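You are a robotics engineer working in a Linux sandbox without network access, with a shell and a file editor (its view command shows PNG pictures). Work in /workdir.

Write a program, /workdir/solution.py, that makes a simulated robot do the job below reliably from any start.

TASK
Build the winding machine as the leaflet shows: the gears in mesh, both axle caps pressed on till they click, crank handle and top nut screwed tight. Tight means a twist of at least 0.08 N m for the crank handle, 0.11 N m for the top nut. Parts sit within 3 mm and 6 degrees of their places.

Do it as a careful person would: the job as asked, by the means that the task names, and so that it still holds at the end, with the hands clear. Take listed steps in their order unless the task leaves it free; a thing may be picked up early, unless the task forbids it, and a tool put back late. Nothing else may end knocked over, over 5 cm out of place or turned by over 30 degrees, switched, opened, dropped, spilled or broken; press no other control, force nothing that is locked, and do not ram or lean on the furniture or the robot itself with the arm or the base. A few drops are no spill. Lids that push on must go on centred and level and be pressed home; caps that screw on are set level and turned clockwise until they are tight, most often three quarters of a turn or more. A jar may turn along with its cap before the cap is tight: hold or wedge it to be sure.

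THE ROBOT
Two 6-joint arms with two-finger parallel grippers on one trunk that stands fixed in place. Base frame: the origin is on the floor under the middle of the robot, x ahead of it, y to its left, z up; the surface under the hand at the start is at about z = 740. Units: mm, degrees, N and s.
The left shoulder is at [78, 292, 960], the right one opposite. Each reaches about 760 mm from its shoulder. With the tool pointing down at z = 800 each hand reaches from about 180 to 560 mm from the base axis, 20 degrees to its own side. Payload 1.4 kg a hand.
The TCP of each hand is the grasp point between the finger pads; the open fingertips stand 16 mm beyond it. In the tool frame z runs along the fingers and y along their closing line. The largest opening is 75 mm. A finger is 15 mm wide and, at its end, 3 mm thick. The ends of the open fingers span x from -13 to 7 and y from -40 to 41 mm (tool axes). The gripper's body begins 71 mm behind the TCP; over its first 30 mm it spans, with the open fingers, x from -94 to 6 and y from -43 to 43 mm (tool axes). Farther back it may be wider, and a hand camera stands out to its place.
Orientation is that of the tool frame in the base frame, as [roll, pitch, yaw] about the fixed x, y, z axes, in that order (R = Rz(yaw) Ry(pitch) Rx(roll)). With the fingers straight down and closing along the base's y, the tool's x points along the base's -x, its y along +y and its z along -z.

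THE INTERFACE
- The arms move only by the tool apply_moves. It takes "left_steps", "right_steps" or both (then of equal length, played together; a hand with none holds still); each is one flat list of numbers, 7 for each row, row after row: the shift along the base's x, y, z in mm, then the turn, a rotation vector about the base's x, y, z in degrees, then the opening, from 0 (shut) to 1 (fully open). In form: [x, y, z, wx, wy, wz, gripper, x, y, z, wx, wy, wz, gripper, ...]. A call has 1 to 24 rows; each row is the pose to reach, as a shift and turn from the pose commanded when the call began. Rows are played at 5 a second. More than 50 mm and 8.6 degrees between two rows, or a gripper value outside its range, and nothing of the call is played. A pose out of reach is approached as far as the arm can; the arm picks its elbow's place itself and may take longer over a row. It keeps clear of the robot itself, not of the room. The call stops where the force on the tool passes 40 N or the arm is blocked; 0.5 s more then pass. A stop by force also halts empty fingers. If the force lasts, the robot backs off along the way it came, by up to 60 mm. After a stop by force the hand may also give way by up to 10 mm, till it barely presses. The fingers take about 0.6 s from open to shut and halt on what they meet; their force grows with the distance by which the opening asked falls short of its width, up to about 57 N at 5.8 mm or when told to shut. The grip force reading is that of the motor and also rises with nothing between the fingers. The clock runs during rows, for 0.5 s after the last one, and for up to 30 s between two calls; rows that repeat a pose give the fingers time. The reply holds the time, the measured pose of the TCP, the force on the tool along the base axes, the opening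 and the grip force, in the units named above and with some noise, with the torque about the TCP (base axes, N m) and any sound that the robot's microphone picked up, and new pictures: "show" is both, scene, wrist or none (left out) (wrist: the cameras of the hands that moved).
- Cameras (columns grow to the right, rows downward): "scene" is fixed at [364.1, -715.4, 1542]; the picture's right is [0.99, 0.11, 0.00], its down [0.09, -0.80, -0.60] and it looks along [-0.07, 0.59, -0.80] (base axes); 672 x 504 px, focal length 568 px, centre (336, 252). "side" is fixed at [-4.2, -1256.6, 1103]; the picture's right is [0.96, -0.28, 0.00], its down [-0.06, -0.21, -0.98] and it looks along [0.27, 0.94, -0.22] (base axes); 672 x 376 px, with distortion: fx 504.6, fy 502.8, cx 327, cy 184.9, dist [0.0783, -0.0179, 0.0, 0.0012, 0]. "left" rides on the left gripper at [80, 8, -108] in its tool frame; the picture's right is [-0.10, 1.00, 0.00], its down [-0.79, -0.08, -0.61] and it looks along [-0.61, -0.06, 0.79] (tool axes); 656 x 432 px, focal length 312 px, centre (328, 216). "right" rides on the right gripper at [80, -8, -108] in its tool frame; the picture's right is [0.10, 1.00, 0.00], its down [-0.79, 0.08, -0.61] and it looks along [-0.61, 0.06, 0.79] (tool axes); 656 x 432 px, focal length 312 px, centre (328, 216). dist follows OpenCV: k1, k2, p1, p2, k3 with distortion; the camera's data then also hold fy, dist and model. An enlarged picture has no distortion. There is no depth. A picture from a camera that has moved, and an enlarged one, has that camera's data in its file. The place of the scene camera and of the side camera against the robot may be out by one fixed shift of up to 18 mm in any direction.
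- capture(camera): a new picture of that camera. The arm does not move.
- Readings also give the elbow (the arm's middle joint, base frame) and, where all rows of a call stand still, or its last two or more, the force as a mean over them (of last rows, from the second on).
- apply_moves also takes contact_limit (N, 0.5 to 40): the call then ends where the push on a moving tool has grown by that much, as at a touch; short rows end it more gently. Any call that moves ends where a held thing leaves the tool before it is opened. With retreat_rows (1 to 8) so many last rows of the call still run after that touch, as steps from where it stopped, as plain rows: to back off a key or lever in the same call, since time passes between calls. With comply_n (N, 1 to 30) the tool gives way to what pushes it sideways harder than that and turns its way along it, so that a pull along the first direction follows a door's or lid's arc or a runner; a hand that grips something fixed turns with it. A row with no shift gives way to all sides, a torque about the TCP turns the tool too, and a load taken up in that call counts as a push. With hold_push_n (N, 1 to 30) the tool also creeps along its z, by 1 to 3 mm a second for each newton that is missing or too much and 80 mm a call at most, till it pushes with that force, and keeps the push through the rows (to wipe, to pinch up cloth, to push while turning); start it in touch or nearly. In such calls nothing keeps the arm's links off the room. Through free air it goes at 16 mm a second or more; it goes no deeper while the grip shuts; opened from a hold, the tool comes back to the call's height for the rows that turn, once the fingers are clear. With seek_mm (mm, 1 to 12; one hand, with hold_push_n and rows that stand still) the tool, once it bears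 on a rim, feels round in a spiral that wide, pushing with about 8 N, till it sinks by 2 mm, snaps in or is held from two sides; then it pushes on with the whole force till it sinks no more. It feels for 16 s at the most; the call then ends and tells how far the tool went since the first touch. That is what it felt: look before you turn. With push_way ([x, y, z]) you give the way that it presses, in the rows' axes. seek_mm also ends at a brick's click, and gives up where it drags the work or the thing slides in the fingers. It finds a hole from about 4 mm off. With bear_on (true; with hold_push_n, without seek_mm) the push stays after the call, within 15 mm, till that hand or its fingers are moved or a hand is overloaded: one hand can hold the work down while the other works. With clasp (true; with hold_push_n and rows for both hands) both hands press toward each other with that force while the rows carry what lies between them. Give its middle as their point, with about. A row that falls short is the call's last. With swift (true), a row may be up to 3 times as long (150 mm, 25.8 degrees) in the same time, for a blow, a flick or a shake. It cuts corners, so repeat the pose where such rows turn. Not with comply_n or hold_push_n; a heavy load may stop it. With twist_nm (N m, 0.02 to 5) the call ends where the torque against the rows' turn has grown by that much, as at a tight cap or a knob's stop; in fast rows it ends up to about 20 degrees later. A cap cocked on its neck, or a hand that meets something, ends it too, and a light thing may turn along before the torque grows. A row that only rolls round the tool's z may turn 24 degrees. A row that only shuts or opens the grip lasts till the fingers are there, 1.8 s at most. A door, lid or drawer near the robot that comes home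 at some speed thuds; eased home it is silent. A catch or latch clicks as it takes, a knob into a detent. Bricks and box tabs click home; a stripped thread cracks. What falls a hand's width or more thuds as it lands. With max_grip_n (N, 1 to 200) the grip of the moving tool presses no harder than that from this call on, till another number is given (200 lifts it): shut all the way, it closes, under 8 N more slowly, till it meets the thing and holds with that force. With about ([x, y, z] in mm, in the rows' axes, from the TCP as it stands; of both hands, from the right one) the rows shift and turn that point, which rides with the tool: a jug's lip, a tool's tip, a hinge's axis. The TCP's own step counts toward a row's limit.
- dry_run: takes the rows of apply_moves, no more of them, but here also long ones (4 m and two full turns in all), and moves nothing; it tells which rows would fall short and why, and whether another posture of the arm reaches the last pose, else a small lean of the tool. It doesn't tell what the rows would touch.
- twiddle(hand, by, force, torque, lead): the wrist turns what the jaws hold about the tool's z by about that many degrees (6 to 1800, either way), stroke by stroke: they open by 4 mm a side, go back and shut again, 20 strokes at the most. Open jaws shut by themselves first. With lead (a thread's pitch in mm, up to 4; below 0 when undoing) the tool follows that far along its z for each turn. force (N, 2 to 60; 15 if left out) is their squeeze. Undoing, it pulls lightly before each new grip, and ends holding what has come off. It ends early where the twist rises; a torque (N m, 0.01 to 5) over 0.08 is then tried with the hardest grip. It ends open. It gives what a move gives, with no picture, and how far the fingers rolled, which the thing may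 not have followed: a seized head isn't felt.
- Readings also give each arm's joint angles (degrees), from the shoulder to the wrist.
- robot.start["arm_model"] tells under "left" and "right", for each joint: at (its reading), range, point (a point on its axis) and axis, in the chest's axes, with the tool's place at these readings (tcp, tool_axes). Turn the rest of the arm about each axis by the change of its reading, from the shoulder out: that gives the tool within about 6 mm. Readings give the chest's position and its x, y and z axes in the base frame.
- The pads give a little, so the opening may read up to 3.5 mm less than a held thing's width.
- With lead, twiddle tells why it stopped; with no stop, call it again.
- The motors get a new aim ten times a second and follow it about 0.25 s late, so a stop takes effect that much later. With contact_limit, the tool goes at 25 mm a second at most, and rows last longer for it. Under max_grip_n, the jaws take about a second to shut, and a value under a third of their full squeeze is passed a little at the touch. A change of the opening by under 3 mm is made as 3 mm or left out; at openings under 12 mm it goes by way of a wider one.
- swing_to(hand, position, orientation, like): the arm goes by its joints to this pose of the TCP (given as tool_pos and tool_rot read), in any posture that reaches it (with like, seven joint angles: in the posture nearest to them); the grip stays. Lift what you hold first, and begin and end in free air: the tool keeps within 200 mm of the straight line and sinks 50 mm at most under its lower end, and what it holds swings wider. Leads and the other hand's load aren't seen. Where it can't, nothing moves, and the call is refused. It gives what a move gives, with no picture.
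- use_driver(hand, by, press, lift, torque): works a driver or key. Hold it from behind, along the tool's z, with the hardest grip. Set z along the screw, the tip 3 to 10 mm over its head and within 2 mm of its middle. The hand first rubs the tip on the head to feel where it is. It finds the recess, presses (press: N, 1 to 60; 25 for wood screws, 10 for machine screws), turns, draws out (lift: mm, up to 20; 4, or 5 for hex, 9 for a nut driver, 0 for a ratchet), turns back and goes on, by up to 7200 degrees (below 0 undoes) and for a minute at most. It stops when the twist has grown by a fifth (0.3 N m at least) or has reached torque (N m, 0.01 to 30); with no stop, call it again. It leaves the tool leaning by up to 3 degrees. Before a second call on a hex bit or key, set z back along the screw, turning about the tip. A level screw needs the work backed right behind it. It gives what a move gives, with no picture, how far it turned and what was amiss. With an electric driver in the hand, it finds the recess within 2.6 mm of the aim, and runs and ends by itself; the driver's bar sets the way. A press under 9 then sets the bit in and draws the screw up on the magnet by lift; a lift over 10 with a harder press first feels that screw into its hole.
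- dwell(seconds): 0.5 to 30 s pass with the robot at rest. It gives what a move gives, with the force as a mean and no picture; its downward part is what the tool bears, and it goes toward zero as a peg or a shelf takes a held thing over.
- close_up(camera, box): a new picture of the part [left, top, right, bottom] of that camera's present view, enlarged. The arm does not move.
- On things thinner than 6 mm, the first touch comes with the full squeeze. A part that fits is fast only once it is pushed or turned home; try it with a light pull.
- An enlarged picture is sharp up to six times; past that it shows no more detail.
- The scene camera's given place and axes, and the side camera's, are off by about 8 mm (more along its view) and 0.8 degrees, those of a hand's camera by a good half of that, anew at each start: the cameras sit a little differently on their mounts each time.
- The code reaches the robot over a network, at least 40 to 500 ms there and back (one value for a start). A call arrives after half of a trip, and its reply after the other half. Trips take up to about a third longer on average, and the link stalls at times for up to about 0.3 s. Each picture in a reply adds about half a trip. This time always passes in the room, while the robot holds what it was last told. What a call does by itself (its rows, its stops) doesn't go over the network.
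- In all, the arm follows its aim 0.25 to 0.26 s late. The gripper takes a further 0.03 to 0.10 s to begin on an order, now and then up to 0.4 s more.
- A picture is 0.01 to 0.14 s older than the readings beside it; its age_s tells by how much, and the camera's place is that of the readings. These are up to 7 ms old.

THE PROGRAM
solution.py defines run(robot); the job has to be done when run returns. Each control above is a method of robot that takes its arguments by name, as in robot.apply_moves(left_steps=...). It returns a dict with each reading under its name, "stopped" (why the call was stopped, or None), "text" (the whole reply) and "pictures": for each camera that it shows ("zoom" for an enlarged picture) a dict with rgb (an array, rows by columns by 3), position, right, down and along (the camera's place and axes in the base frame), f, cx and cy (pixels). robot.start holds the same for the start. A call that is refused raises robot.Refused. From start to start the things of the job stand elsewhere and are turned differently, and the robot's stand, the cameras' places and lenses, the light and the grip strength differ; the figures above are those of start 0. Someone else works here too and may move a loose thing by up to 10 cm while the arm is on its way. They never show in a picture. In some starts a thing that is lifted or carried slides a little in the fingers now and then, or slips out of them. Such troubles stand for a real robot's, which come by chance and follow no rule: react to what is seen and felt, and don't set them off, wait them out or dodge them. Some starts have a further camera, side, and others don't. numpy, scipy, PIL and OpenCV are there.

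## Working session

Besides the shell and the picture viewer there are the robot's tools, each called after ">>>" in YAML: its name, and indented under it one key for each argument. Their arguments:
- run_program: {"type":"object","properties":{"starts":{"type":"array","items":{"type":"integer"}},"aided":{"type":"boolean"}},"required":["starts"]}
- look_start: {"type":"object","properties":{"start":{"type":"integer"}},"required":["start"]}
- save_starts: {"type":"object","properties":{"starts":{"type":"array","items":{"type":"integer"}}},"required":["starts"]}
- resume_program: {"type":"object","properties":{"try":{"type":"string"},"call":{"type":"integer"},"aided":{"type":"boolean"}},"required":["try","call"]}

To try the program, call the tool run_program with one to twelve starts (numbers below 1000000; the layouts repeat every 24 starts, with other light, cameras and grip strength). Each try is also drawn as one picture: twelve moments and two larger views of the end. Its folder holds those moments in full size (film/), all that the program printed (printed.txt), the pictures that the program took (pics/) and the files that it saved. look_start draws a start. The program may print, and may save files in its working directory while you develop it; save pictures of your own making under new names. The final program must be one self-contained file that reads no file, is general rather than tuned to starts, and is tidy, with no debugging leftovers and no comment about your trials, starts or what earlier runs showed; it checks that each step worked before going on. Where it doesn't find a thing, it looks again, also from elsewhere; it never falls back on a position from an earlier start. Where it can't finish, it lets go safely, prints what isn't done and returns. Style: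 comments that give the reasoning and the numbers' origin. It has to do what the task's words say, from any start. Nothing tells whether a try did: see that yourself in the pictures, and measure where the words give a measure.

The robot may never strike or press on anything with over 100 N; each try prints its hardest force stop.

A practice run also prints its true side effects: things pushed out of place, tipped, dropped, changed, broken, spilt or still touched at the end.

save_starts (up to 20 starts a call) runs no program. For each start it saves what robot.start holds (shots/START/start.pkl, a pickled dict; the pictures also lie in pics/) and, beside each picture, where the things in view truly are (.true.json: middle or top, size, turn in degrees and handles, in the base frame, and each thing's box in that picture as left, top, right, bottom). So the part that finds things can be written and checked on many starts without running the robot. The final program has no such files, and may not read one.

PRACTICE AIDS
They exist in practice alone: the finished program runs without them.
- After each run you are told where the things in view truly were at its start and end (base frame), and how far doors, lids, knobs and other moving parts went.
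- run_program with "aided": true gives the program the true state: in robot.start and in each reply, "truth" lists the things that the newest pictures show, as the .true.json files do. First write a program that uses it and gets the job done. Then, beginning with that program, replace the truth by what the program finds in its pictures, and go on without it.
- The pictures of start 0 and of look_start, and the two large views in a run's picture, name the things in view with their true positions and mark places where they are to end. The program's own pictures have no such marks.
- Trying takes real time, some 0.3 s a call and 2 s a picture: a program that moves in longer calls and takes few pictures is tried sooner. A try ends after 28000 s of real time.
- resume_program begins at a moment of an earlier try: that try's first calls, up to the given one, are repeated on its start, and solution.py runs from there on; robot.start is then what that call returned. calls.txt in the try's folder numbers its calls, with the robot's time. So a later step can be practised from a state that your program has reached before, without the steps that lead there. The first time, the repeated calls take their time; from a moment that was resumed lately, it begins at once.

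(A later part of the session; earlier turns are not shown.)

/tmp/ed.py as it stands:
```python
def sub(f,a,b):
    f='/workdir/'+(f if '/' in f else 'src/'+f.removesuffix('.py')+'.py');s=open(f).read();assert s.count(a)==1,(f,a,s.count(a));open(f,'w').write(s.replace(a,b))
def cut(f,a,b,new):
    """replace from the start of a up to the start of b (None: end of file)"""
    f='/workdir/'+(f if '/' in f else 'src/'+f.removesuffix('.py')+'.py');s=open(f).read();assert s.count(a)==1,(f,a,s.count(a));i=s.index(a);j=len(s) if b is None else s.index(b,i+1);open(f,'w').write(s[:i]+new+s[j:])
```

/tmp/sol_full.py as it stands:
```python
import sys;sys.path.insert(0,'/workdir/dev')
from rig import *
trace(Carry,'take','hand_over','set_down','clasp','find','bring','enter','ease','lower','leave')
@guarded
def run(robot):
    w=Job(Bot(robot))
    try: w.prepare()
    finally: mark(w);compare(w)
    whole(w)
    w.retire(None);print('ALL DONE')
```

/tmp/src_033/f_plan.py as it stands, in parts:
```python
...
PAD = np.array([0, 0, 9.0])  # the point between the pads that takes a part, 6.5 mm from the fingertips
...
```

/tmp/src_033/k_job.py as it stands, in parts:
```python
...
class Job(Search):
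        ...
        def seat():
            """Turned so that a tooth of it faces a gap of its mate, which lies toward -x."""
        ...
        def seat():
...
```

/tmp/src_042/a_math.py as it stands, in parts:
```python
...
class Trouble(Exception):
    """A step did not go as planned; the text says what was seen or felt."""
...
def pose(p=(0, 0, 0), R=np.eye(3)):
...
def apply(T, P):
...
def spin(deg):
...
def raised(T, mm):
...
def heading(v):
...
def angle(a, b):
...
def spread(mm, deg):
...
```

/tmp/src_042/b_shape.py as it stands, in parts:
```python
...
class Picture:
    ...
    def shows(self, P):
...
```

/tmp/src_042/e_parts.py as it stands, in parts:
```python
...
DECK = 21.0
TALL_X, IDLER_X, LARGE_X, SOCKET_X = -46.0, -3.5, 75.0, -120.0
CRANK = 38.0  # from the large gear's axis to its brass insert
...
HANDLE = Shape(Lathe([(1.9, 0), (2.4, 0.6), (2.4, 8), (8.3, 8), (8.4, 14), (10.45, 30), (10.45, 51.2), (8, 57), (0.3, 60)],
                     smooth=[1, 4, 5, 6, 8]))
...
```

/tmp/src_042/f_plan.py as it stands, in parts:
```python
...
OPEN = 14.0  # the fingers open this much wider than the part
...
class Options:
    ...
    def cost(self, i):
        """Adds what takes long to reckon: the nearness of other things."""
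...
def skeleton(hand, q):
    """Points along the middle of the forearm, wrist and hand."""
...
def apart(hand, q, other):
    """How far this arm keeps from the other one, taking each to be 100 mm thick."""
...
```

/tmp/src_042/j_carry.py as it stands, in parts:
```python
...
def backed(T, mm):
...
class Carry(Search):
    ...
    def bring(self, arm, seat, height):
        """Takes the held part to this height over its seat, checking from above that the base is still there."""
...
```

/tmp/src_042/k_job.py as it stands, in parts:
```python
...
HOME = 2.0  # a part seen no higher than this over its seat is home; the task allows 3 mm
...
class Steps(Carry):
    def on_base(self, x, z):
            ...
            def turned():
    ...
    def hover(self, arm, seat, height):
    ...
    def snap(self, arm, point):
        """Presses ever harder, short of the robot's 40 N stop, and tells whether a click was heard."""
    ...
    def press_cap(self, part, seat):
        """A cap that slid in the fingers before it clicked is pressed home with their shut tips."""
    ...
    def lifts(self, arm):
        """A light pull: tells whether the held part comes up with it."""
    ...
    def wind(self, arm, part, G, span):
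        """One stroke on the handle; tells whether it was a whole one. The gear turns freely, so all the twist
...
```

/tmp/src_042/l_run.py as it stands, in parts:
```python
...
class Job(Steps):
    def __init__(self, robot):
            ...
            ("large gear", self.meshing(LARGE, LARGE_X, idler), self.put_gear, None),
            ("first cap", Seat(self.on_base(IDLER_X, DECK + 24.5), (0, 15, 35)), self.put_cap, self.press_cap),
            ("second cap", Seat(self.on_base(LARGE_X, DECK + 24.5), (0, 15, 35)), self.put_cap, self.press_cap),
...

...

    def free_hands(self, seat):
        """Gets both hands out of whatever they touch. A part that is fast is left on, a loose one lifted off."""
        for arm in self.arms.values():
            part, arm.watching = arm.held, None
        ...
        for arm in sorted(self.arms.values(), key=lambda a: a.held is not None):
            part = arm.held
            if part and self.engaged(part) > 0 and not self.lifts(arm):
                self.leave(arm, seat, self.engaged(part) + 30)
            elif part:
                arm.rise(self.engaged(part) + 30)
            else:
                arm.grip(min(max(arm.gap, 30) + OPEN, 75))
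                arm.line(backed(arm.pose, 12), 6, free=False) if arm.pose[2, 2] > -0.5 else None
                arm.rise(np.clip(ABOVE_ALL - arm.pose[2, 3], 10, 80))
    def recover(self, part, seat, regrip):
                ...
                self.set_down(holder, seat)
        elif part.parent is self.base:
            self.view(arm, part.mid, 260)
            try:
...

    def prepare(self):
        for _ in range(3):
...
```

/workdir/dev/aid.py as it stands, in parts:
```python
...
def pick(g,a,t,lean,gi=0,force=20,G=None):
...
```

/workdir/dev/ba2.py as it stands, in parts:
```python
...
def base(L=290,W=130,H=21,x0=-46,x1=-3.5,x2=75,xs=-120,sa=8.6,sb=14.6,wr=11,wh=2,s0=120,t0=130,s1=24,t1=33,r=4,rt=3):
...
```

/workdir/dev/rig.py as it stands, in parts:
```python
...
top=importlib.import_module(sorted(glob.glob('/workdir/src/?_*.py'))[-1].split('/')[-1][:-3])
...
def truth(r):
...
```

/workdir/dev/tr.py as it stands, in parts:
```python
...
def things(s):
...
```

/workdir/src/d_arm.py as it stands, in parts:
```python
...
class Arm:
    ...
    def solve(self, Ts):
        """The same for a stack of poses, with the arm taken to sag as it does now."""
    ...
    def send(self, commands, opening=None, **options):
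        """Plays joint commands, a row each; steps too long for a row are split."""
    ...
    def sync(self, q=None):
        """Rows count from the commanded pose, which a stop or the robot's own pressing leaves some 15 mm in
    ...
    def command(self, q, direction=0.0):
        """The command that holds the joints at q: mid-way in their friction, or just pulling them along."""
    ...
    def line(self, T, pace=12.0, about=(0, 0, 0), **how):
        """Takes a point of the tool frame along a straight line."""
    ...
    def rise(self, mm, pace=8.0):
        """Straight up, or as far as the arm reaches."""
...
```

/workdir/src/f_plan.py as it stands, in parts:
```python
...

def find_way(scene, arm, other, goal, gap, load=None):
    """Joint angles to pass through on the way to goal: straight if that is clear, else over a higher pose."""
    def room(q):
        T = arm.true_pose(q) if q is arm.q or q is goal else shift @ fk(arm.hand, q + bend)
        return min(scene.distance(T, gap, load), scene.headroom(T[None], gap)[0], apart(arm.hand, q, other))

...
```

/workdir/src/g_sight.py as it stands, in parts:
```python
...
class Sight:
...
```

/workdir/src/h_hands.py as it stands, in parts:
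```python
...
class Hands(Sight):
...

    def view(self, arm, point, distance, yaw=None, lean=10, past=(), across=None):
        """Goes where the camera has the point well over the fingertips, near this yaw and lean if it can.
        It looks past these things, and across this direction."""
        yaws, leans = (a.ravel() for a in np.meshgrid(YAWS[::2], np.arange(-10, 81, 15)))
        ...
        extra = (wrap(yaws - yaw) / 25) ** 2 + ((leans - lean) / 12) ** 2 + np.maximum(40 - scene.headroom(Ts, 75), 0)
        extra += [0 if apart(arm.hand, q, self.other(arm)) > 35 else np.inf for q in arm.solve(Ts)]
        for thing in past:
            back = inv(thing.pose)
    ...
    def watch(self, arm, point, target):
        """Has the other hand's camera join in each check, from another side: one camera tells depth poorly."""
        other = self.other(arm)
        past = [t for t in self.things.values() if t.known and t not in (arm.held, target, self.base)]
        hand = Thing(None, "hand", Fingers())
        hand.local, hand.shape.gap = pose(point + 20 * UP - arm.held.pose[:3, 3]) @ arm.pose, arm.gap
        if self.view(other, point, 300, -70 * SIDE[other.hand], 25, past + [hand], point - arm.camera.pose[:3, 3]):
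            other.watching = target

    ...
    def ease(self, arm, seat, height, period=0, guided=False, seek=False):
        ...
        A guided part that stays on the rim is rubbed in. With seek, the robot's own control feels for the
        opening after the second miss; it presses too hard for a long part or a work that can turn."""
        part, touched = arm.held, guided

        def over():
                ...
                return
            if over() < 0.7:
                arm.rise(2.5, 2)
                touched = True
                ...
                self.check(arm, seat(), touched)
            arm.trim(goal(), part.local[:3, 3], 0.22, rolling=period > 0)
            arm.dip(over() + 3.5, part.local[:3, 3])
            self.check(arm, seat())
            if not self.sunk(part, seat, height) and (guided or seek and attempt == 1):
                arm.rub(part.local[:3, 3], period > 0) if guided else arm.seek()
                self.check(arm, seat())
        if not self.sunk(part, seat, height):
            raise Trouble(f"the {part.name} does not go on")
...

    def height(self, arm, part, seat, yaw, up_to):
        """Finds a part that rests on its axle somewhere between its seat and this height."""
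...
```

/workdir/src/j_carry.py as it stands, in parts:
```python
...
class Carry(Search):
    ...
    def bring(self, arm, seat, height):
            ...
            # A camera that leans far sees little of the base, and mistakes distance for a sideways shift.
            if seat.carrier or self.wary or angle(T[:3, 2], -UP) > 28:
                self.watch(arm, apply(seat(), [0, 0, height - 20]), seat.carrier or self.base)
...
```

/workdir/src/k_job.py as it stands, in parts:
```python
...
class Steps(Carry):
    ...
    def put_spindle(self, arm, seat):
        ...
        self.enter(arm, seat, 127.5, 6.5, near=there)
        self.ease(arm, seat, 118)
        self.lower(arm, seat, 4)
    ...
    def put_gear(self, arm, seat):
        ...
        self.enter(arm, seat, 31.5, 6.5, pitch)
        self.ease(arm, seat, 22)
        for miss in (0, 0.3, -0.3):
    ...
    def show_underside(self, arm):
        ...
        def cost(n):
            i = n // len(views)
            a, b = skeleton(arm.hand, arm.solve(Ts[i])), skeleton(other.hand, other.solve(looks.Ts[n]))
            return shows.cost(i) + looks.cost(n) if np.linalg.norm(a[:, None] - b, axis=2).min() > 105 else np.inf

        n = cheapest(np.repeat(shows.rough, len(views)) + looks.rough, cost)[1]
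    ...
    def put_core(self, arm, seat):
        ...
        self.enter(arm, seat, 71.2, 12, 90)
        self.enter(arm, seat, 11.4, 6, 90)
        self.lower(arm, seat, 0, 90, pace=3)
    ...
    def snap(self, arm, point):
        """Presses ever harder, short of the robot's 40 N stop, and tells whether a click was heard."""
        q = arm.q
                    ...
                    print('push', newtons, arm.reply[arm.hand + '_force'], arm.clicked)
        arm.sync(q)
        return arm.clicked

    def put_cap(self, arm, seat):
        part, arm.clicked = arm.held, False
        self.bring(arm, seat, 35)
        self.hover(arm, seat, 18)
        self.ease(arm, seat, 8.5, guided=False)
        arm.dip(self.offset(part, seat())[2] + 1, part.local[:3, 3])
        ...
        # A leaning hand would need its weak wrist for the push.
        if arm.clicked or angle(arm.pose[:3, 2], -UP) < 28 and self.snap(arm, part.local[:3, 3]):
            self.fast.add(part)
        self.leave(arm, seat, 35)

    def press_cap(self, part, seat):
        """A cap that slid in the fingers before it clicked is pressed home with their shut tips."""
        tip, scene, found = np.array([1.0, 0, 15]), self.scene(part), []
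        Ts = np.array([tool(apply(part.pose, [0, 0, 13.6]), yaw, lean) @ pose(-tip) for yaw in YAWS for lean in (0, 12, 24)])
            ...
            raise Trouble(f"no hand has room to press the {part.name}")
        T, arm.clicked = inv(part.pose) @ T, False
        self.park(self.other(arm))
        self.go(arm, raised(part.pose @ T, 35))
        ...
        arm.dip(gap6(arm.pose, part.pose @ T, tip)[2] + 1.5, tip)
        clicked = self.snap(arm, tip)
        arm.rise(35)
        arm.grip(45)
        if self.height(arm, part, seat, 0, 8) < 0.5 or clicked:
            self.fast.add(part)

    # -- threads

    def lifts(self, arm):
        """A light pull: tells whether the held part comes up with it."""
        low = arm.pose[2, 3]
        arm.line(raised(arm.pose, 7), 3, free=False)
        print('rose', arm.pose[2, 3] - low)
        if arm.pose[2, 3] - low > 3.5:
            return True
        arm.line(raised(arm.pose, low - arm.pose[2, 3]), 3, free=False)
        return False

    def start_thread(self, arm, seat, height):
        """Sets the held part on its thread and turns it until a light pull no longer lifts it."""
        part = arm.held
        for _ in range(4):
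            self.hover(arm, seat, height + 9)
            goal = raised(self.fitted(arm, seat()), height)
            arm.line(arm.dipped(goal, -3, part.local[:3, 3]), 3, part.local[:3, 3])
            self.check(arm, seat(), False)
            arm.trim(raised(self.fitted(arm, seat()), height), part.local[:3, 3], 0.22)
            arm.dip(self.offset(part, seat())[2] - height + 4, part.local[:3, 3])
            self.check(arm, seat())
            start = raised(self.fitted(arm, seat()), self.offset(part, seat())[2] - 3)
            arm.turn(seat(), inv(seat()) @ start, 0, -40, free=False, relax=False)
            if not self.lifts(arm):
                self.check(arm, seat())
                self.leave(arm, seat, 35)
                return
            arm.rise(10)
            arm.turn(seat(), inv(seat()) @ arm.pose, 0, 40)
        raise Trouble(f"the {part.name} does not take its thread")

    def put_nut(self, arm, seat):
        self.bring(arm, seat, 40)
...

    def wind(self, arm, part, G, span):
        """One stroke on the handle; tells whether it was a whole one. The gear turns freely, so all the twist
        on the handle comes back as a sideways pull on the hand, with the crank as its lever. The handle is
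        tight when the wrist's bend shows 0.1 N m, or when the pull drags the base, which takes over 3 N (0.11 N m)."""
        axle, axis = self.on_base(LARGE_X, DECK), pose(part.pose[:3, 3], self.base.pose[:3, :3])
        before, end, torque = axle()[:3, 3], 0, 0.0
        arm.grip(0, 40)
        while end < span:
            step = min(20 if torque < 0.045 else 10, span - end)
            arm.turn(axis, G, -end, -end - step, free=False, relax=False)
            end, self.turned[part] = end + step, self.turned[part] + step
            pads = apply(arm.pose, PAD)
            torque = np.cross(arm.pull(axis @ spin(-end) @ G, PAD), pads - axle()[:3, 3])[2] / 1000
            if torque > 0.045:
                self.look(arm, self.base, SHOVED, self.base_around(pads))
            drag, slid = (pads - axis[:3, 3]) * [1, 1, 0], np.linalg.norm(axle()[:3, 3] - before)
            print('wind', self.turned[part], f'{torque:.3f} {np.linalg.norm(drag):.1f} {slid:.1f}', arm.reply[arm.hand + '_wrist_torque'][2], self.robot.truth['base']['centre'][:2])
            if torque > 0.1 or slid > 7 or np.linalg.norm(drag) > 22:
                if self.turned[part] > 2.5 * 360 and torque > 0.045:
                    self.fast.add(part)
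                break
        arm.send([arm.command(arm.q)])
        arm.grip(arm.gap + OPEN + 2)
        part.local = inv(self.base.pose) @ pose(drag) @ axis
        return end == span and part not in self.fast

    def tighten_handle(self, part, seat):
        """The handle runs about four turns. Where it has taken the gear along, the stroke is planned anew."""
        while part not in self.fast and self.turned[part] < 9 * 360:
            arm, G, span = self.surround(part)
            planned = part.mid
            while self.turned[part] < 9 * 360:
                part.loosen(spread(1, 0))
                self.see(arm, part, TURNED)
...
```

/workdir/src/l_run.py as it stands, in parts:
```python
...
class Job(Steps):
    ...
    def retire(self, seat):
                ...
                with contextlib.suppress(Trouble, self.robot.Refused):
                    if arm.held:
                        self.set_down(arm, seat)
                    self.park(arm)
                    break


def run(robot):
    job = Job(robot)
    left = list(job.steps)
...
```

```bash
cd /workdir; PYTHONPATH=/tmp python3 - <<'E'
from ed import *
cut('h_hands','''            if over() < 0.7:
                arm.rise(2.5, 2)''','''            arm.trim(goal()''','''            if not 0.7 < over() < 4.5:
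                touched = guided or over() < 1
                arm.line(arm.dipped(goal(), -2.5, part.local[:3, 3]), 2.5, part.local[:3, 3], free=not touched)
                self.check(arm, seat(), touched)
''')
sub('h_hands','        part, touched = arm.held, guided\n','        part = arm.held\n')
sub('h_hands','''            if not 0.7 < over() < 4.5:
''','''            if attempt or not 0.7 < over() < 4.5:
''')
sub('h_hands','''            if not self.sunk(part, seat, height) and (guided or seek and attempt == 1):
                arm.rub(part.local[:3, 3], period > 0) if guided else arm.seek()
                self.check(arm, seat())
''','''            if guided and not self.sunk(part, seat, height):
                arm.rub(part.local[:3, 3], period > 0)
                self.check(arm, seat())
            elif seek and attempt % 2 and not self.sunk(part, seat, height):
                arm.press(8, seek_mm=3)
                arm.sync()
                self.check(arm, seat())
''')
sub('h_hands','after the second miss;','after every second miss;')
sub('k_job','self.ease(arm, seat, 118)','self.ease(arm, seat, 118, guided=True)')
sub('k_job','self.ease(arm, seat, 22)','self.ease(arm, seat, 22, guided=True)')
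sub('k_job','self.enter(arm, seat, 11.4, 6, 90)','self.enter(arm, seat, 11.4, 6, 90, guided=True)')
sub('k_job','self.ease(arm, seat, 8.5, guided=False)','self.ease(arm, seat, 8.5, seek=True)')
# guide: always watched
sub('j_carry','if seat.carrier or self.wary or angle','if seat.carrier or self.wary or arm.held.shape is GUIDE or angle')
# clicks
sub('k_job','''        part, arm.clicked = arm.held, False
        self.bring(arm, seat, 35)
''','''        part = arm.held
        arm.clicked = self.other(arm).clicked = False
        self.bring(arm, seat, 35)
''')
sub('k_job','''        if arm.clicked or angle(arm.pose[:3, 2], -UP) < 28 and self.snap(arm, part.local[:3, 3]):
            self.fast.add(part)
        self.leave(arm, seat, 35)
''','''        if not arm.clicked and angle(arm.pose[:3, 2], -UP) < 28:
            self.snap(arm, part.local[:3, 3])
        self.leave(arm, seat, 35)
''')
sub('k_job','''"""Presses ever harder, short of the robot's 40 N stop, and tells whether a click was heard."""''','''"""Presses ever harder, short of the robot's 40 N stop, until a click is heard."""''')
sub('k_job','''        arm.sync(q)
        return arm.clicked
''','''        arm.sync(q)
''')
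sub('k_job','''        """A cap that slid in the fingers before it clicked is pressed home with their shut tips."""
''','''        """A cap that has not clicked in the fingers is pressed home with their shut tips."""
''')
sub('k_job','''        T, arm.clicked = inv(part.pose) @ T, False
''','''        T = inv(part.pose) @ T
''')
sub('k_job','''        clicked = self.snap(arm, tip)
        arm.rise(35)
        arm.grip(45)
        if self.height(arm, part, seat, 0, 8) < 0.5 or clicked:
            self.fast.add(part)
''','''        self.snap(arm, tip)
        arm.rise(35)
        arm.grip(45)
        self.height(arm, part, seat, 0, 8)

    def fasten_cap(self, part, seat):
        if not any(arm.clicked for arm in self.arms.values()):
            self.press_cap(part, seat)
        if any(arm.clicked for arm in self.arms.values()) and self.offset(part, seat())[2] < HOME:
            self.fast.add(part)
''')
s=open('/workdir/src/l_run.py').read().replace('self.put_cap, self.press_cap','self.put_cap, self.fasten_cap');open('/workdir/src/l_run.py','w').write(s)
cut('k_job','    def lifts(','    def put_nut','''    def lifts(self, arm):
        """A light pull: tells whether the held part comes up with it. A free hand rises by over half of the
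        7 mm asked, a caught one by up to a third; in between, a second pull decides."""
        low = arm.pose[2, 3]
        for caught, free in ((1.8, 5), (6, 6)):
            arm.line(raised(arm.pose, 7), 3, free=False)
            print('rose', arm.pose[2, 3] - low)
            if arm.pose[2, 3] - low > free:
                return True
            if arm.pose[2, 3] - low < caught:
                break
        arm.line(raised(arm.pose, low - arm.pose[2, 3]), 3, free=False)
        return False

    def start_thread(self, arm, seat, height):
        """Sets the held part on its thread and turns it until a light pull no longer lifts it."""
        part = arm.held
        for _ in range(4):
            self.hover(arm, seat, height + 9)
            self.ease(arm, seat, height)
            start = raised(self.fitted(arm, seat()), self.offset(part, seat())[2] - 3)
            arm.turn(seat(), inv(seat()) @ start, 0, -40, free=False, relax=False)
            if not self.lifts(arm):
                self.check(arm, seat())
                self.leave(arm, seat, 35)
                return
            arm.rise(10)
            arm.turn(seat(), inv(seat()) @ arm.pose, 0, 40)
        raise Trouble(f"the {part.name} does not take its thread")

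''')
E
grep -h "^rose" runs/042_start*/log.txt | wc -l; for s in 0 2 6 7 9 11; do grep -A3 -B1 "^rose [4-7]" runs/042_start$s/log.txt | grep "^rose\|nut\|handle" | cut -c1-60 | head -4; done
```

```text
30
rose 6.797844648157252
   721 l k handle f1088 sc 0.82 0.83 d [ 0.   0.  -0.1  0.1 
rose 6.351413112690921
   821 l k handle f941 sc 0.79 0.49 d [ 0.   0.  -0.1  0.1  
rose 6.462902261409681
rose 6.043750033504807
   918 r k handle f874 sc 0.65 0.72 d [-0.1 -0.1 -1.5  1.   
rose 5.854563726857123
```

```bash
cd /workdir; PYTHONPATH=/tmp python3 - <<'E'
from ed import *
cut('h_hands','    def height(',None,'''    def pick(self, arm, part, places, cov):
        """Puts the part at the one of these places on the base where it shows best; gives that picture and score."""
        pic = self.zoom(arm, np.vstack([apply(T, part.shape.corners[::3]) for T in places]))
        tries = []
        for T in places:
            part.put(inv(self.base.pose) @ T, cov, self.base)
            tries.append((self.match(arm, pic, part).score, part.local))
        score, part.local = max(tries, key=lambda t: t[0])
        return pic, score

    def height(self, arm, part, seat, yaw, up_to):
        """Finds a part that rests on its axle somewhere between its seat and this height."""
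        self.see_base(arm, seat()[:3, 3])
        places = [raised(seat(), z) @ spin(yaw) for z in np.arange(0, max(up_to, 0) + 3, 4)]
        # The handle's seat gives way, since the gear turns.
        side = 2.5 if part.shape is HANDLE else 0.3
        if not self.measure(arm, self.pick(arm, part, places, spread((side, side, 1.5), (1, 1, 4)))[0], part):
            raise Lost(part)
        return self.offset(part, seat())[2]
''')
cut('k_job','    def wind(','    def tighten_handle','''    def wind(self, arm, part, G, span):
        """One stroke on the handle; tells whether it was a whole one. The gear turns freely, so all the twist
        on the handle comes back as a sideways pull on the hand, with the crank as its lever. The wrist's bend
        shows that twist, less the 0.03 N m or more that its friction takes. The handle is tight at a shown
        0.1 N m, after 50 degrees at over 0.06 N m (the pads slip), when the hand is dragged by 20 mm (2.7 N),
        or when the base slides, which takes over 3 N."""
        axle, axis = self.on_base(LARGE_X, DECK), pose(part.pose[:3, 3], self.base.pose[:3, :3])
        before, end, torque, loaded, halted = axle()[:3, 3], 0, 0.0, 0, False
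        arm.grip(0, 40)
        while end < span and not halted:
            step = min(20 if torque < 0.035 else 10, span - end)
            try:
                arm.turn(axis, G, -end, -end - step, free=False, relax=False)
            except Stopped:
                halted = True
            end, self.turned[part] = end + step, self.turned[part] + step
            pads = apply(arm.pose, PAD)
            torque = np.cross(arm.pull(axis @ spin(-end) @ G, PAD), pads - axle()[:3, 3])[2] / 1000
            loaded = loaded + step if torque > 0.06 else 0
            if torque > 0.045:
                self.look(arm, self.base, SHOVED, self.base_around(pads))
            drag, slid = (pads - axis[:3, 3]) * [1, 1, 0], np.linalg.norm(axle()[:3, 3] - before)
            print('wind', self.turned[part], f'{torque:.3f} {np.linalg.norm(drag):.1f} {slid:.1f}', arm.reply[arm.hand + '_wrist_torque'][2], self.robot.truth['base']['centre'][:2]) if torque > 0.03 else None
            if torque > 0.1 or loaded >= 50 or slid > 7 or np.linalg.norm(drag) > 20:
                halted = True
                if self.turned[part] > 2.5 * 360 and torque > 0.045:
                    self.fast.add(part)
        arm.send([arm.command(arm.q)])
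        arm.grip(arm.gap + OPEN + 2)
        part.local = inv(self.base.pose) @ pose(drag) @ axis
        return not halted

''')
cut('l_run','''            if part and self.engaged(part) > 0''','''            else:
                arm.grip(min''','''            if part:
                self.lift_off(arm, seat)
''')
sub('l_run','''    def free_hands(self, seat):
        """Gets both hands out of whatever they touch. A part that is fast is left on, a loose one lifted off."""
''','''    def lift_off(self, arm, seat):
        """A held part that is fast or jammed on its axle is left there, a loose one lifted off."""
        depth = self.engaged(arm.held)
        if depth <= 0:
            return arm.rise(30)
        with contextlib.suppress(Stopped):
            if self.lifts(arm):
                return arm.rise(self.engaged(arm.held) + 30)
        if arm.gap < 8 or self.engaged(arm.held) > 0:
            self.leave(arm, seat, self.engaged(arm.held) + 30)

    def free_hands(self, seat):
        """Gets both hands out of whatever they touch."""
''')
cut('l_run','''        elif part.parent is self.base:
            self.view''','    def prepare','''        elif part.parent is self.base or not part.known:
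            last = part.pose
            if not self.at_seat(arm, part, seat):
                part.put(last, spread(1, 1))
                part.known = False
                self.fast.discard(part)

    def at_seat(self, arm, part, seat):
        """Looks whether a part that has left the hand is on its axle; the handle, anywhere round the large gear."""
        gear, point = self.things["large gear"], apply(seat(), [0, 0, max(seat.rises) / 2])
        past = [t for t in self.things.values() if t.parent is self.base and t is not part]
        for eye in arm, self.other(arm):
            self.park(self.other(eye))
            if not self.view(eye, point, 300, -40 * SIDE[eye.hand], 25, past) or not self.look(eye, self.base, SHOVED):
                continue
            if part.shape is HANDLE:
                places = [gear.pose @ spin(yaw) @ pose([CRANK, 0, 4]) for yaw in range(0, 360, 6)]
            else:
                places = [raised(seat(), z) for z in range(0, max(seat.rises) - 10, 4)]
            pic, score = self.pick(eye, part, places, spread(1.5, (1.5, 1.5, max(part.shape.period / 3, 1))))
            if score > 0.52 and self.measure(eye, pic, part):
                if part.shape is HANDLE:
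                    gear.local = gear.local @ spin(heading(self.offset(part, gear.pose)))
                self.height(eye, part, seat, heading((inv(seat()) @ part.pose)[:3, 0]), self.offset(part, seat())[2])
                return True
        return False

''')
E
sed -n '/def lift_off/,/def recover/p' src/l_run.py; grep -n "def apart" -A4 src/f_plan.py; sed -n 360,372p runs/042_start11/calls.txt; grep -n "would meet" runs/04*/log.txt | cut -c1-260
```

```text
    def lift_off(self, arm, seat):
        """A held part that is fast or jammed on its axle is left there, a loose one lifted off."""
        depth = self.engaged(arm.held)
        if depth <= 0:
            return arm.rise(30)
        with contextlib.suppress(Stopped):
            if self.lifts(arm):
                return arm.rise(self.engaged(arm.held) + 30)
        if arm.gap < 8 or self.engaged(arm.held) > 0:
            self.leave(arm, seat, self.engaged(arm.held) + 30)

    def free_hands(self, seat):
        """Gets both hands out of whatever they touch."""
        for arm in self.arms.values():
            part, arm.watching = arm.held, None
            arm.sync()
            if part and part.parent is not arm:
                arm.held = None
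            elif part and arm.gap < 8:
                part.hand_to(None, spread(0, 0))
                arm.held, part.known = None, False
        for arm in sorted(self.arms.values(), key=lambda a: a.held is not None):
            part = arm.held
            if part:
                self.lift_off(arm, seat)
            else:
                arm.grip(min(max(arm.gap, 30) + OPEN, 75))
                arm.line(backed(arm.pose, 12), 6, free=False) if arm.pose[2, 2] > -0.5 else None
                arm.rise(np.clip(ABOVE_ALL - arm.pose[2, 3], 10, 80))

    def recover(self, part, seat, regrip):
129:def apart(hand, q, other):
130-    """How far this arm keeps from the other one, taking each to be 100 mm thick."""
131-    return np.linalg.norm(skeleton(hand, q)[:, None] - skeleton(other.hand, other.q), axis=2).min() - 100
132-
133-
360 581.0 s apply_moves
361 581.1 s close_up
362 585.5 s apply_moves
363 590.9 s apply_moves
364 591.9 s apply_moves
365 594.0 s apply_moves
366 594.1 s close_up
367 597.1 s apply_moves
368 599.0 s apply_moves
369 600.0 s apply_moves
370 601.0 s apply_moves
371 601.8 s swing_to
372 602.6 s swing_to
runs/042_start11/log.txt:209:   ## 369 right hand out of reach, approached as far as the arm can: row 2 (row 2: the arm would meet the other arm; short by 15.0 mm and 0.0 degrees)
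runs/042_start11/log.txt:211:   ## 370 right hand out of reach, approached as far as the arm can: row 2 (row 2: the arm would meet the other arm; short by 4.0 mm and 0.0 degrees)
```

```bash
cd /workdir; PYTHONPATH=/tmp python3 - <<'E'
from ed import *
cut('l_run','        depth = self.engaged(arm.held)','    def free_hands','''        try:
            if self.engaged(arm.held) <= 0 or self.lifts(arm):
                return arm.rise(self.engaged(arm.held) + 30)
        except Stopped:
            if self.engaged(arm.held) <= 0:
                raise
        self.leave(arm, seat, self.engaged(arm.held) + 30)

''')
sub('l_run','''            part = arm.held
            if part:
                self.lift_off(arm, seat)
            else:
                arm.grip(min(max(arm.gap, 30) + OPEN, 75))
                arm.line(backed(arm.pose, 12), 6, free=False) if arm.pose[2, 2] > -0.5 else None
                arm.rise(np.clip(ABOVE_ALL - arm.pose[2, 3], 10, 80))
''','''            if arm.held:
                self.lift_off(arm, seat)
                continue
            arm.grip(min(max(arm.gap, 30) + OPEN, 75))
            if arm.pose[2, 2] > -0.5:
                arm.line(backed(arm.pose, 12), 6, free=False)
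            arm.rise(np.clip(ABOVE_ALL - arm.pose[2, 3], 10, 80))
''')
cut('f_plan','def apart(','def find_way','''def apart(arm, q, other, q_other):
    """How far the arms keep from each other at these joint angles, taking each to be 100 mm thick."""
    return np.linalg.norm(skeleton(arm.hand, q)[:, None] - skeleton(other.hand, q_other), axis=2).min() - 100


''')
sub('f_plan','apart(arm.hand, q, other))','apart(arm, q, other, other.q))')
sub('h_hands','past=(), across=None):','past=(), across=None, coming=()):')
sub('h_hands','''It looks past these things, and across this direction."""''','''It looks past these things and across this direction, and keeps off the other arm's coming poses."""''')
sub('h_hands','''        extra += [0 if apart(arm.hand, q, self.other(arm)) > 35 else np.inf for q in arm.solve(Ts)]
''','''        other = self.other(arm)
        for busy in [other.q] + [other.solve(T) for T in coming]:
            extra += [0 if apart(arm, q, other, busy) > 35 else np.inf for q in arm.solve(Ts)]
''')
sub('h_hands','''        if self.view(other, point, 300, -70 * SIDE[other.hand], 25, past + [hand], point - arm.camera.pose[:3, 3]):
''','''        across, coming = point - arm.camera.pose[:3, 3], [hand.local, raised(hand.local, -35)]
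        if self.view(other, point, 300, -70 * SIDE[other.hand], 25, past + [hand], across, coming):
''')
sub('k_job','''            a, b = skeleton(arm.hand, arm.solve(Ts[i])), skeleton(other.hand, other.solve(looks.Ts[n]))
            return shows.cost(i) + looks.cost(n) if np.linalg.norm(a[:, None] - b, axis=2).min() > 105 else np.inf
''','''            room = apart(arm, arm.solve(Ts[i]), other, other.solve(looks.Ts[n]))
            return shows.cost(i) + looks.cost(n) if room > 5 else np.inf
''')
sub('k_job','''            print('wind', self.turned[part], f'{torque:.3f} {np.linalg.norm(drag):.1f} {slid:.1f}', arm.reply[arm.hand + '_wrist_torque'][2], self.robot.truth['base']['centre'][:2]) if torque > 0.03 else None''','''            print('wind', self.turned[part], f'{torque:.3f} {np.linalg.norm(drag):.1f} {slid:.1f}', arm.reply[arm.hand + '_wrist_torque'][2])''')
E
grep -n "apart(" src/*.py dev/*.py | grep -v "def "
cat > build.py <<'E'
"""joins src/*.py into one file; debug prints (single quotes) are dropped"""
import glob,re,sys
out=[]
for f in sorted(glob.glob('/workdir/src/?_*.py')):
    lines=[l for l in open(f).read().split('\n') if not re.match(r'from [a-z]_\w+ import \*',l) and not l.strip().startswith("print('")]
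    out.append('\n'.join(lines).strip('\n'))
text='\n\n\n'.join(out)+'\n'
open(sys.argv[1] if sys.argv[1:] else '/workdir/final.py','w').write(text)
print(len(text.split('\n')),'lines;','long:',[i+1 for i,l in enumerate(text.split('\n')) if len(l)>120])
compile(text,'x','exec')
E
python3 build.py /tmp/final.py; python3 -m pyflakes /tmp/final.py 2>&1 | head; python3 -m pylint --version 2>&1 | head -1; sed -n 1,150p src/i_find.py
```

```text
src/f_plan.py:139:        return min(scene.distance(T, gap, load), scene.headroom(T[None], gap)[0], apart(arm, q, other, other.q))
src/h_hands.py:49:            extra += [0 if apart(arm, q, other, busy) > 35 else np.inf for q in arm.solve(Ts)]
src/k_job.py:85:            room = apart(arm, arm.solve(Ts[i]), other, other.solve(looks.Ts[n]))
2567 lines; long: [635, 778, 854, 898, 899, 905, 909, 912, 913, 944, 1211, 1570, 1571, 1691, 1808, 1821, 1897, 1946, 2073, 2243, 2430, 2431]
python3.13: No module named pyflakes
python3.13: No module named pylint
from h_hands import *

# ---------------------------------------------------------------- finding things by colour and outline

# Per part: its colour, the stretch of its axis that shows this colour, and the tilts at which it can rest.
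# Small tilts are those on a board's edge; near 90 it lies on its side, at 180 on its head.
LOOKS = {LARGE: ("wood", 0, 22, (0,)), IDLER: ("wood", 0, 22, (0, 10, 180)), PLATE: ("wood", 0, 16, (0,)),
         SPINDLE: ("wood", 0, 68, (0, 12, 100)), CORE: ("wood", 0, 60, (0, 12, 94, 180)),
         HANDLE: ("wood", 7.9, 60, (0, 84, 96)), GUIDE: ("wood", 15.1, 89, (0, 90)),
         CAP: ("red", 0, 14, (0, 22, 90, 180)), NUT: ("brass", 0, 17, (0, 15, 90, 180))}
CELL = 4.0
CHART = np.stack(np.meshgrid(np.arange(120, 900, CELL), np.arange(-700, 620, CELL), [TABLE + 8]), -1)[:, :, 0]


def hull(pixels):
    return cv2.convexHull(np.asarray(pixels, np.float32))[:, 0]


def centroid(polygon):
    m = cv2.moments(polygon)
    return np.array([m["m10"], m["m01"]]) / (m["m00"] + 1e-9)


def tints(pic):
    """Logarithms of red over green, green over blue, and brightness."""
    r, g, b = np.log(cv2.GaussianBlur(pic.rgb.astype(np.float32), (0, 0), 0.8) + 4).transpose(2, 0, 1)
    return np.dstack([r - g, g - b, (r + g + b) / 3])


class Overview:
    """A whole picture, sorted into colours. Light and camera tint everything alike, so colours are told by
    how they differ from the table, which is the bluest large thing in view."""

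    def __init__(self, pic, camera, mount, fingers):
        self.pic, self.camera = pic, camera
        v, u = np.mgrid[4:pic.size[1]:8, 4:pic.size[0]:8]
        rays = np.dstack([(np.dstack([u, v]) - pic.centre) / pic.f, np.ones(u.shape)]).reshape(-1, 3)
        hidden = fingers.hides(apply(mount, 300 * rays), mount[:3, 3]).reshape(u.shape)
        self.clear = cv2.resize(cv2.dilate(np.uint8(hidden), np.ones((3, 3))), tuple(pic.size), interpolation=0) == 0
        self.cells = apply(inv(camera), CHART)
        F = tints(pic)
        work = self.charted(self.clear) & (np.abs(CHART[..., :2] - [450, -40]) < [190, 520]).all(-1)
        table = self.charted(F)[work] if work.sum() > 200 else F[self.clear]
        table = table[table[:, 2] > np.median(table[:, 2]) - 0.6]
        red, yellow, bright = (F - np.median(table[table[:, 1] < np.percentile(table[:, 1], 10) + 0.08], 0)).transpose(2, 0, 1)
        # Typical (red, yellow): light wood 0.18, 0.31; dark 0.31, 0.32; brass 0.2, 0.66; caps 0.9, 0; boards -0.36, 0.21.
        self.masks = {"red": red - yellow > 0.42, "brass": (yellow > 0.46) & (yellow - red > 0.3) & (red > 0),
                      "green": red < -0.18, "white": (bright > 0.25) & (np.abs(red) < 0.12) & (yellow < 0.17)}
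        self.masks["wood"] = (red > 0.06) & (yellow > 0.15) & ~self.masks["red"]
        self.dark = (red > 0.25) & (bright < -0.35)

    def charted(self, image):
        """What the picture shows at each of the chart's cells."""
        u = np.where(self.cells[..., 2:] > 30, self.pic.pixels(self.cells), -9).astype(np.float32)
        return cv2.remap(image.astype(np.float32), u[..., 0], u[..., 1], cv2.INTER_NEAREST).astype(image.dtype)

    def outline(self, points):
        return hull(self.pic.pixels(apply(inv(self.camera), points)))

    def point(self, pixel, z):
        ray = self.camera[:3, :3] @ np.r_[(pixel - self.pic.centre) / self.pic.f, 1]
        return self.camera[:3, 3] + ray * (z - self.camera[2, 3]) / min(ray[2], -0.05)

    def blobs(self, colour, known):
        """Outlines of the patches of this colour that lie wholly in view and belong to no known thing."""
        mask = np.uint8(self.masks[colour] & self.clear)
        for thing in known:
            for solid in (s for s in thing.shape.solids if not s.hole):
                P = apply(thing.pose, np.vstack([p for p, _ in solid.edges(np.array([1e3, 0, 0]), 6)]))
                if apply(inv(self.camera), P)[:, 2].min() < 30:
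                    continue
                covered = cv2.dilate(cv2.fillConvexPoly(0 * mask, np.int32(self.outline(P)), 1), np.ones((5, 5))) > 0
                if thing.shape in SLABS and solid is thing.shape.solids[0]:
                    covered &= (thing.shape is BASE and colour == "wood") & ~self.dark
                mask[covered] = 0
        mask = cv2.morphologyEx(mask, cv2.MORPH_OPEN, np.ones((3, 3)))
        rim = cv2.dilate(np.uint8(~self.clear), np.ones((3, 3)), borderValue=1) > 0
        paper = cv2.dilate(np.uint8(self.masks["white"]), np.ones((7, 7))) > 0  # the leaflet shows parts too
        for contour in cv2.findContours(mask, cv2.RETR_LIST, cv2.CHAIN_APPROX_NONE)[0]:
            u = contour[:, 0]
            if cv2.contourArea(contour, True) < -15 and rim[u[:, 1], u[:, 0]].mean() < 0.1 and (
                    paper[u[:, 1], u[:, 0]].mean() < 0.6):
                yield hull(u + 0.6 * (u - u.mean(0)) / (np.linalg.norm(u - u.mean(0), axis=1)[:, None] + 1e-6))

    def guesses(self, blob, shape, scene):
        """For each way in which the part can rest, the pose that covers the blob best, with the overlap."""
        _, low, high, tilts = LOOKS[shape]
        body = shape.corners[(shape.corners[:, 2] >= low) & (shape.corners[:, 2] <= high)]
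        middle, area = centroid(blob), cv2.contourArea(blob)
        spot = self.point(middle, TABLE + 15)
        if not 150 < spot[0] < 800 or abs(spot[1]) > 660 or np.linalg.norm(spot - self.camera[:3, 3]) > 540:
            return
        for tilt in tilts:
            tries = []
            for way in np.arange(0, 360, 360 if tilt % 180 == 0 else 15 if tilt > 45 else 60):
                T = pose(spot, rot([0, 0, way]) @ rot([0, tilt, 0]))
                for _ in range(3):
                    P = apply(T, shape.corners)
                    T = raised(T, (scene.ground(P) - P[:, 2]).max())
                    z, outline = apply(T, body)[:, 2].mean(), self.outline(apply(T, body))
                    shift = middle - centroid(outline)
                    T = pose(self.point(middle, z) - self.point(middle - shift, z)) @ T
                shared = cv2.intersectConvexConvex(blob, np.float32(outline + shift))[0]
                tries.append((shared / (area + cv2.contourArea(outline) - shared), T))
                if tries[0][0] < 0.25:
                    break
            yield max(tries, key=lambda t: t[0])


class Chart:
    """The table from above, pieced together from overviews."""

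    def __init__(self):
        self.seen, self.votes = 0, dict.fromkeys(("wood", "green", "white"), 0)

    def add(self, view):
        clear = view.charted(view.clear) * (300 / np.maximum(view.cells[..., 2], 300)) ** 4
        # Later pictures count more, since things may have been moved.
        self.seen = 0.5 * self.seen + clear
        for colour in self.votes:
            self.votes[colour] = 0.5 * self.votes[colour] + clear * (2 * view.charted(view.masks[colour]) - 1)

    def rectangle(self, colour, size, yaws, where):
        """The pose, among the cells where, of the rectangle with most of this colour in it and least around it."""
        share, best = np.float32(self.votes[colour] / (self.seen + 1e-4)), (-1, None)
        n = int(np.hypot(*size) / 2 / CELL) + 7
        grid = np.stack(np.meshgrid(*[np.arange(-n, n + 1) * CELL] * 2, [0]), -1)[:, :, 0]
        for yaw in yaws:
            P = (grid @ rot([0, 0, yaw]))[..., :2]
            out = (np.abs(P) - np.divide(size, 2)).max(-1)
            # Of the leaflet only the foot is sought; behind that it goes on.
            inner, ring = out < 0, (out > 0) & (out < 20) & (P[..., 0] < (size[0] / 2 if colour == "white" else np.inf))
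            kernel = np.float32(inner / inner.sum() - ring / ring.sum()) / 2
            score = np.where(where, cv2.filter2D(share, -1, kernel, borderType=cv2.BORDER_CONSTANT), -1)
            if score.max() > best[0]:
                best = score.max(), pose([*CHART.reshape(-1, 3)[score.argmax(), :2], TABLE], rot([0, 0, yaw]))
        return best


class Search(Hands):
    def __init__(self, robot):
        super().__init__(robot)
        self.probe = Thing(self.belief, "probe", CAP)

    def overview(self, arm, x, y, distance=400, yaw=None):
        self.park(self.other(arm))
        if arm.gap < 70:
            arm.grip(75)
        # A second look at the same place comes from a slightly different side.
        yaw = (-25 * SIDE[arm.hand] if yaw is None else yaw) + self.random.uniform(-25, 25)
```

```bash
cd /workdir; cat > lint.py <<'E'
import ast,sys,builtins,symtable,re
src=open(sys.argv[1]).read();t=ast.parse(src);top=symtable.symtable(src,'x','exec')
glob={s.get_name() for s in top.get_symbols() if s.is_assigned() or s.is_imported() or s.is_namespace()}
def walk(st):
    for s in st.get_symbols():
        n=s.get_name()
        if s.is_global() and s.is_referenced() and n not in glob and not hasattr(builtins,n): print('undefined',n,'in',st.get_name())
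        if st.get_type()=='function' and s.is_local() and not s.is_referenced() and not n.startswith(('_','.')) and n!='self' and not any(n in c.get_identifiers() for c in st.get_children()): print('unused',n,'in',st.get_name())
    for c in st.get_children(): walk(c)
walk(top)
names=[n.id for n in ast.walk(t) if isinstance(n,ast.Name) and isinstance(n.ctx,ast.Load)];attrs={n.attr for n in ast.walk(t) if isinstance(n,ast.Attribute) and isinstance(n.ctx,ast.Load)}
print('unused globals',[g for g in glob if g not in names])
defs={f.name for c in t.body if isinstance(c,ast.ClassDef) for f in c.body if isinstance(f,ast.FunctionDef)}
print('unused methods',[d for d in defs if d not in attrs and not d.startswith('__')])
stored={n.attr for n in ast.walk(t) if isinstance(n,ast.Attribute) and isinstance(n.ctx,ast.Store)}
print('unknown attrs',sorted({n.attr for n in ast.walk(t) if isinstance(n,ast.Attribute) and isinstance(n.value,ast.Name) and n.value.id in('self','arm','other','eye') and n.attr not in defs|stored}))
E
python3 lint.py /tmp/final.py; cp /tmp/sol_full.py solution.py; cat solution.py | tail -7
```

```text
unused eye in edges
unused step in edges
unused eye in edges
unused centres in gravity_torques
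unused kg in gravity_torques
unused hold in push
unused bearing in rub
unused axis in turn
unused G in turn
unused tooth in teeth
unused skip in __init__
unused random in find_way
unused higher in find_way
unused lean in grasps
unused floor in grasps
unused height in side_grips
unused flats in side_grips
unused lean in side_grips
unused back in hiders
unused mid in match
unused random in match
unused root in match
unused arm in fittings
unused pic in fittings
unused hands in fittings
unused busy in view
unused yaw in height
unused score in find_leaflet
unused ring in find_insert
unused T in find_insert
unused put in receptions
unused rest in resting
unused facing in show_underside
unused seat in tighten_handle
unused globals []
unused methods []
unknown attrs ['chain']
@guarded
def run(robot):
    w=Job(Bot(robot))
    try: w.prepare()
    finally: mark(w);compare(w)
    whole(w)
    w.retire(None);print('ALL DONE')
```

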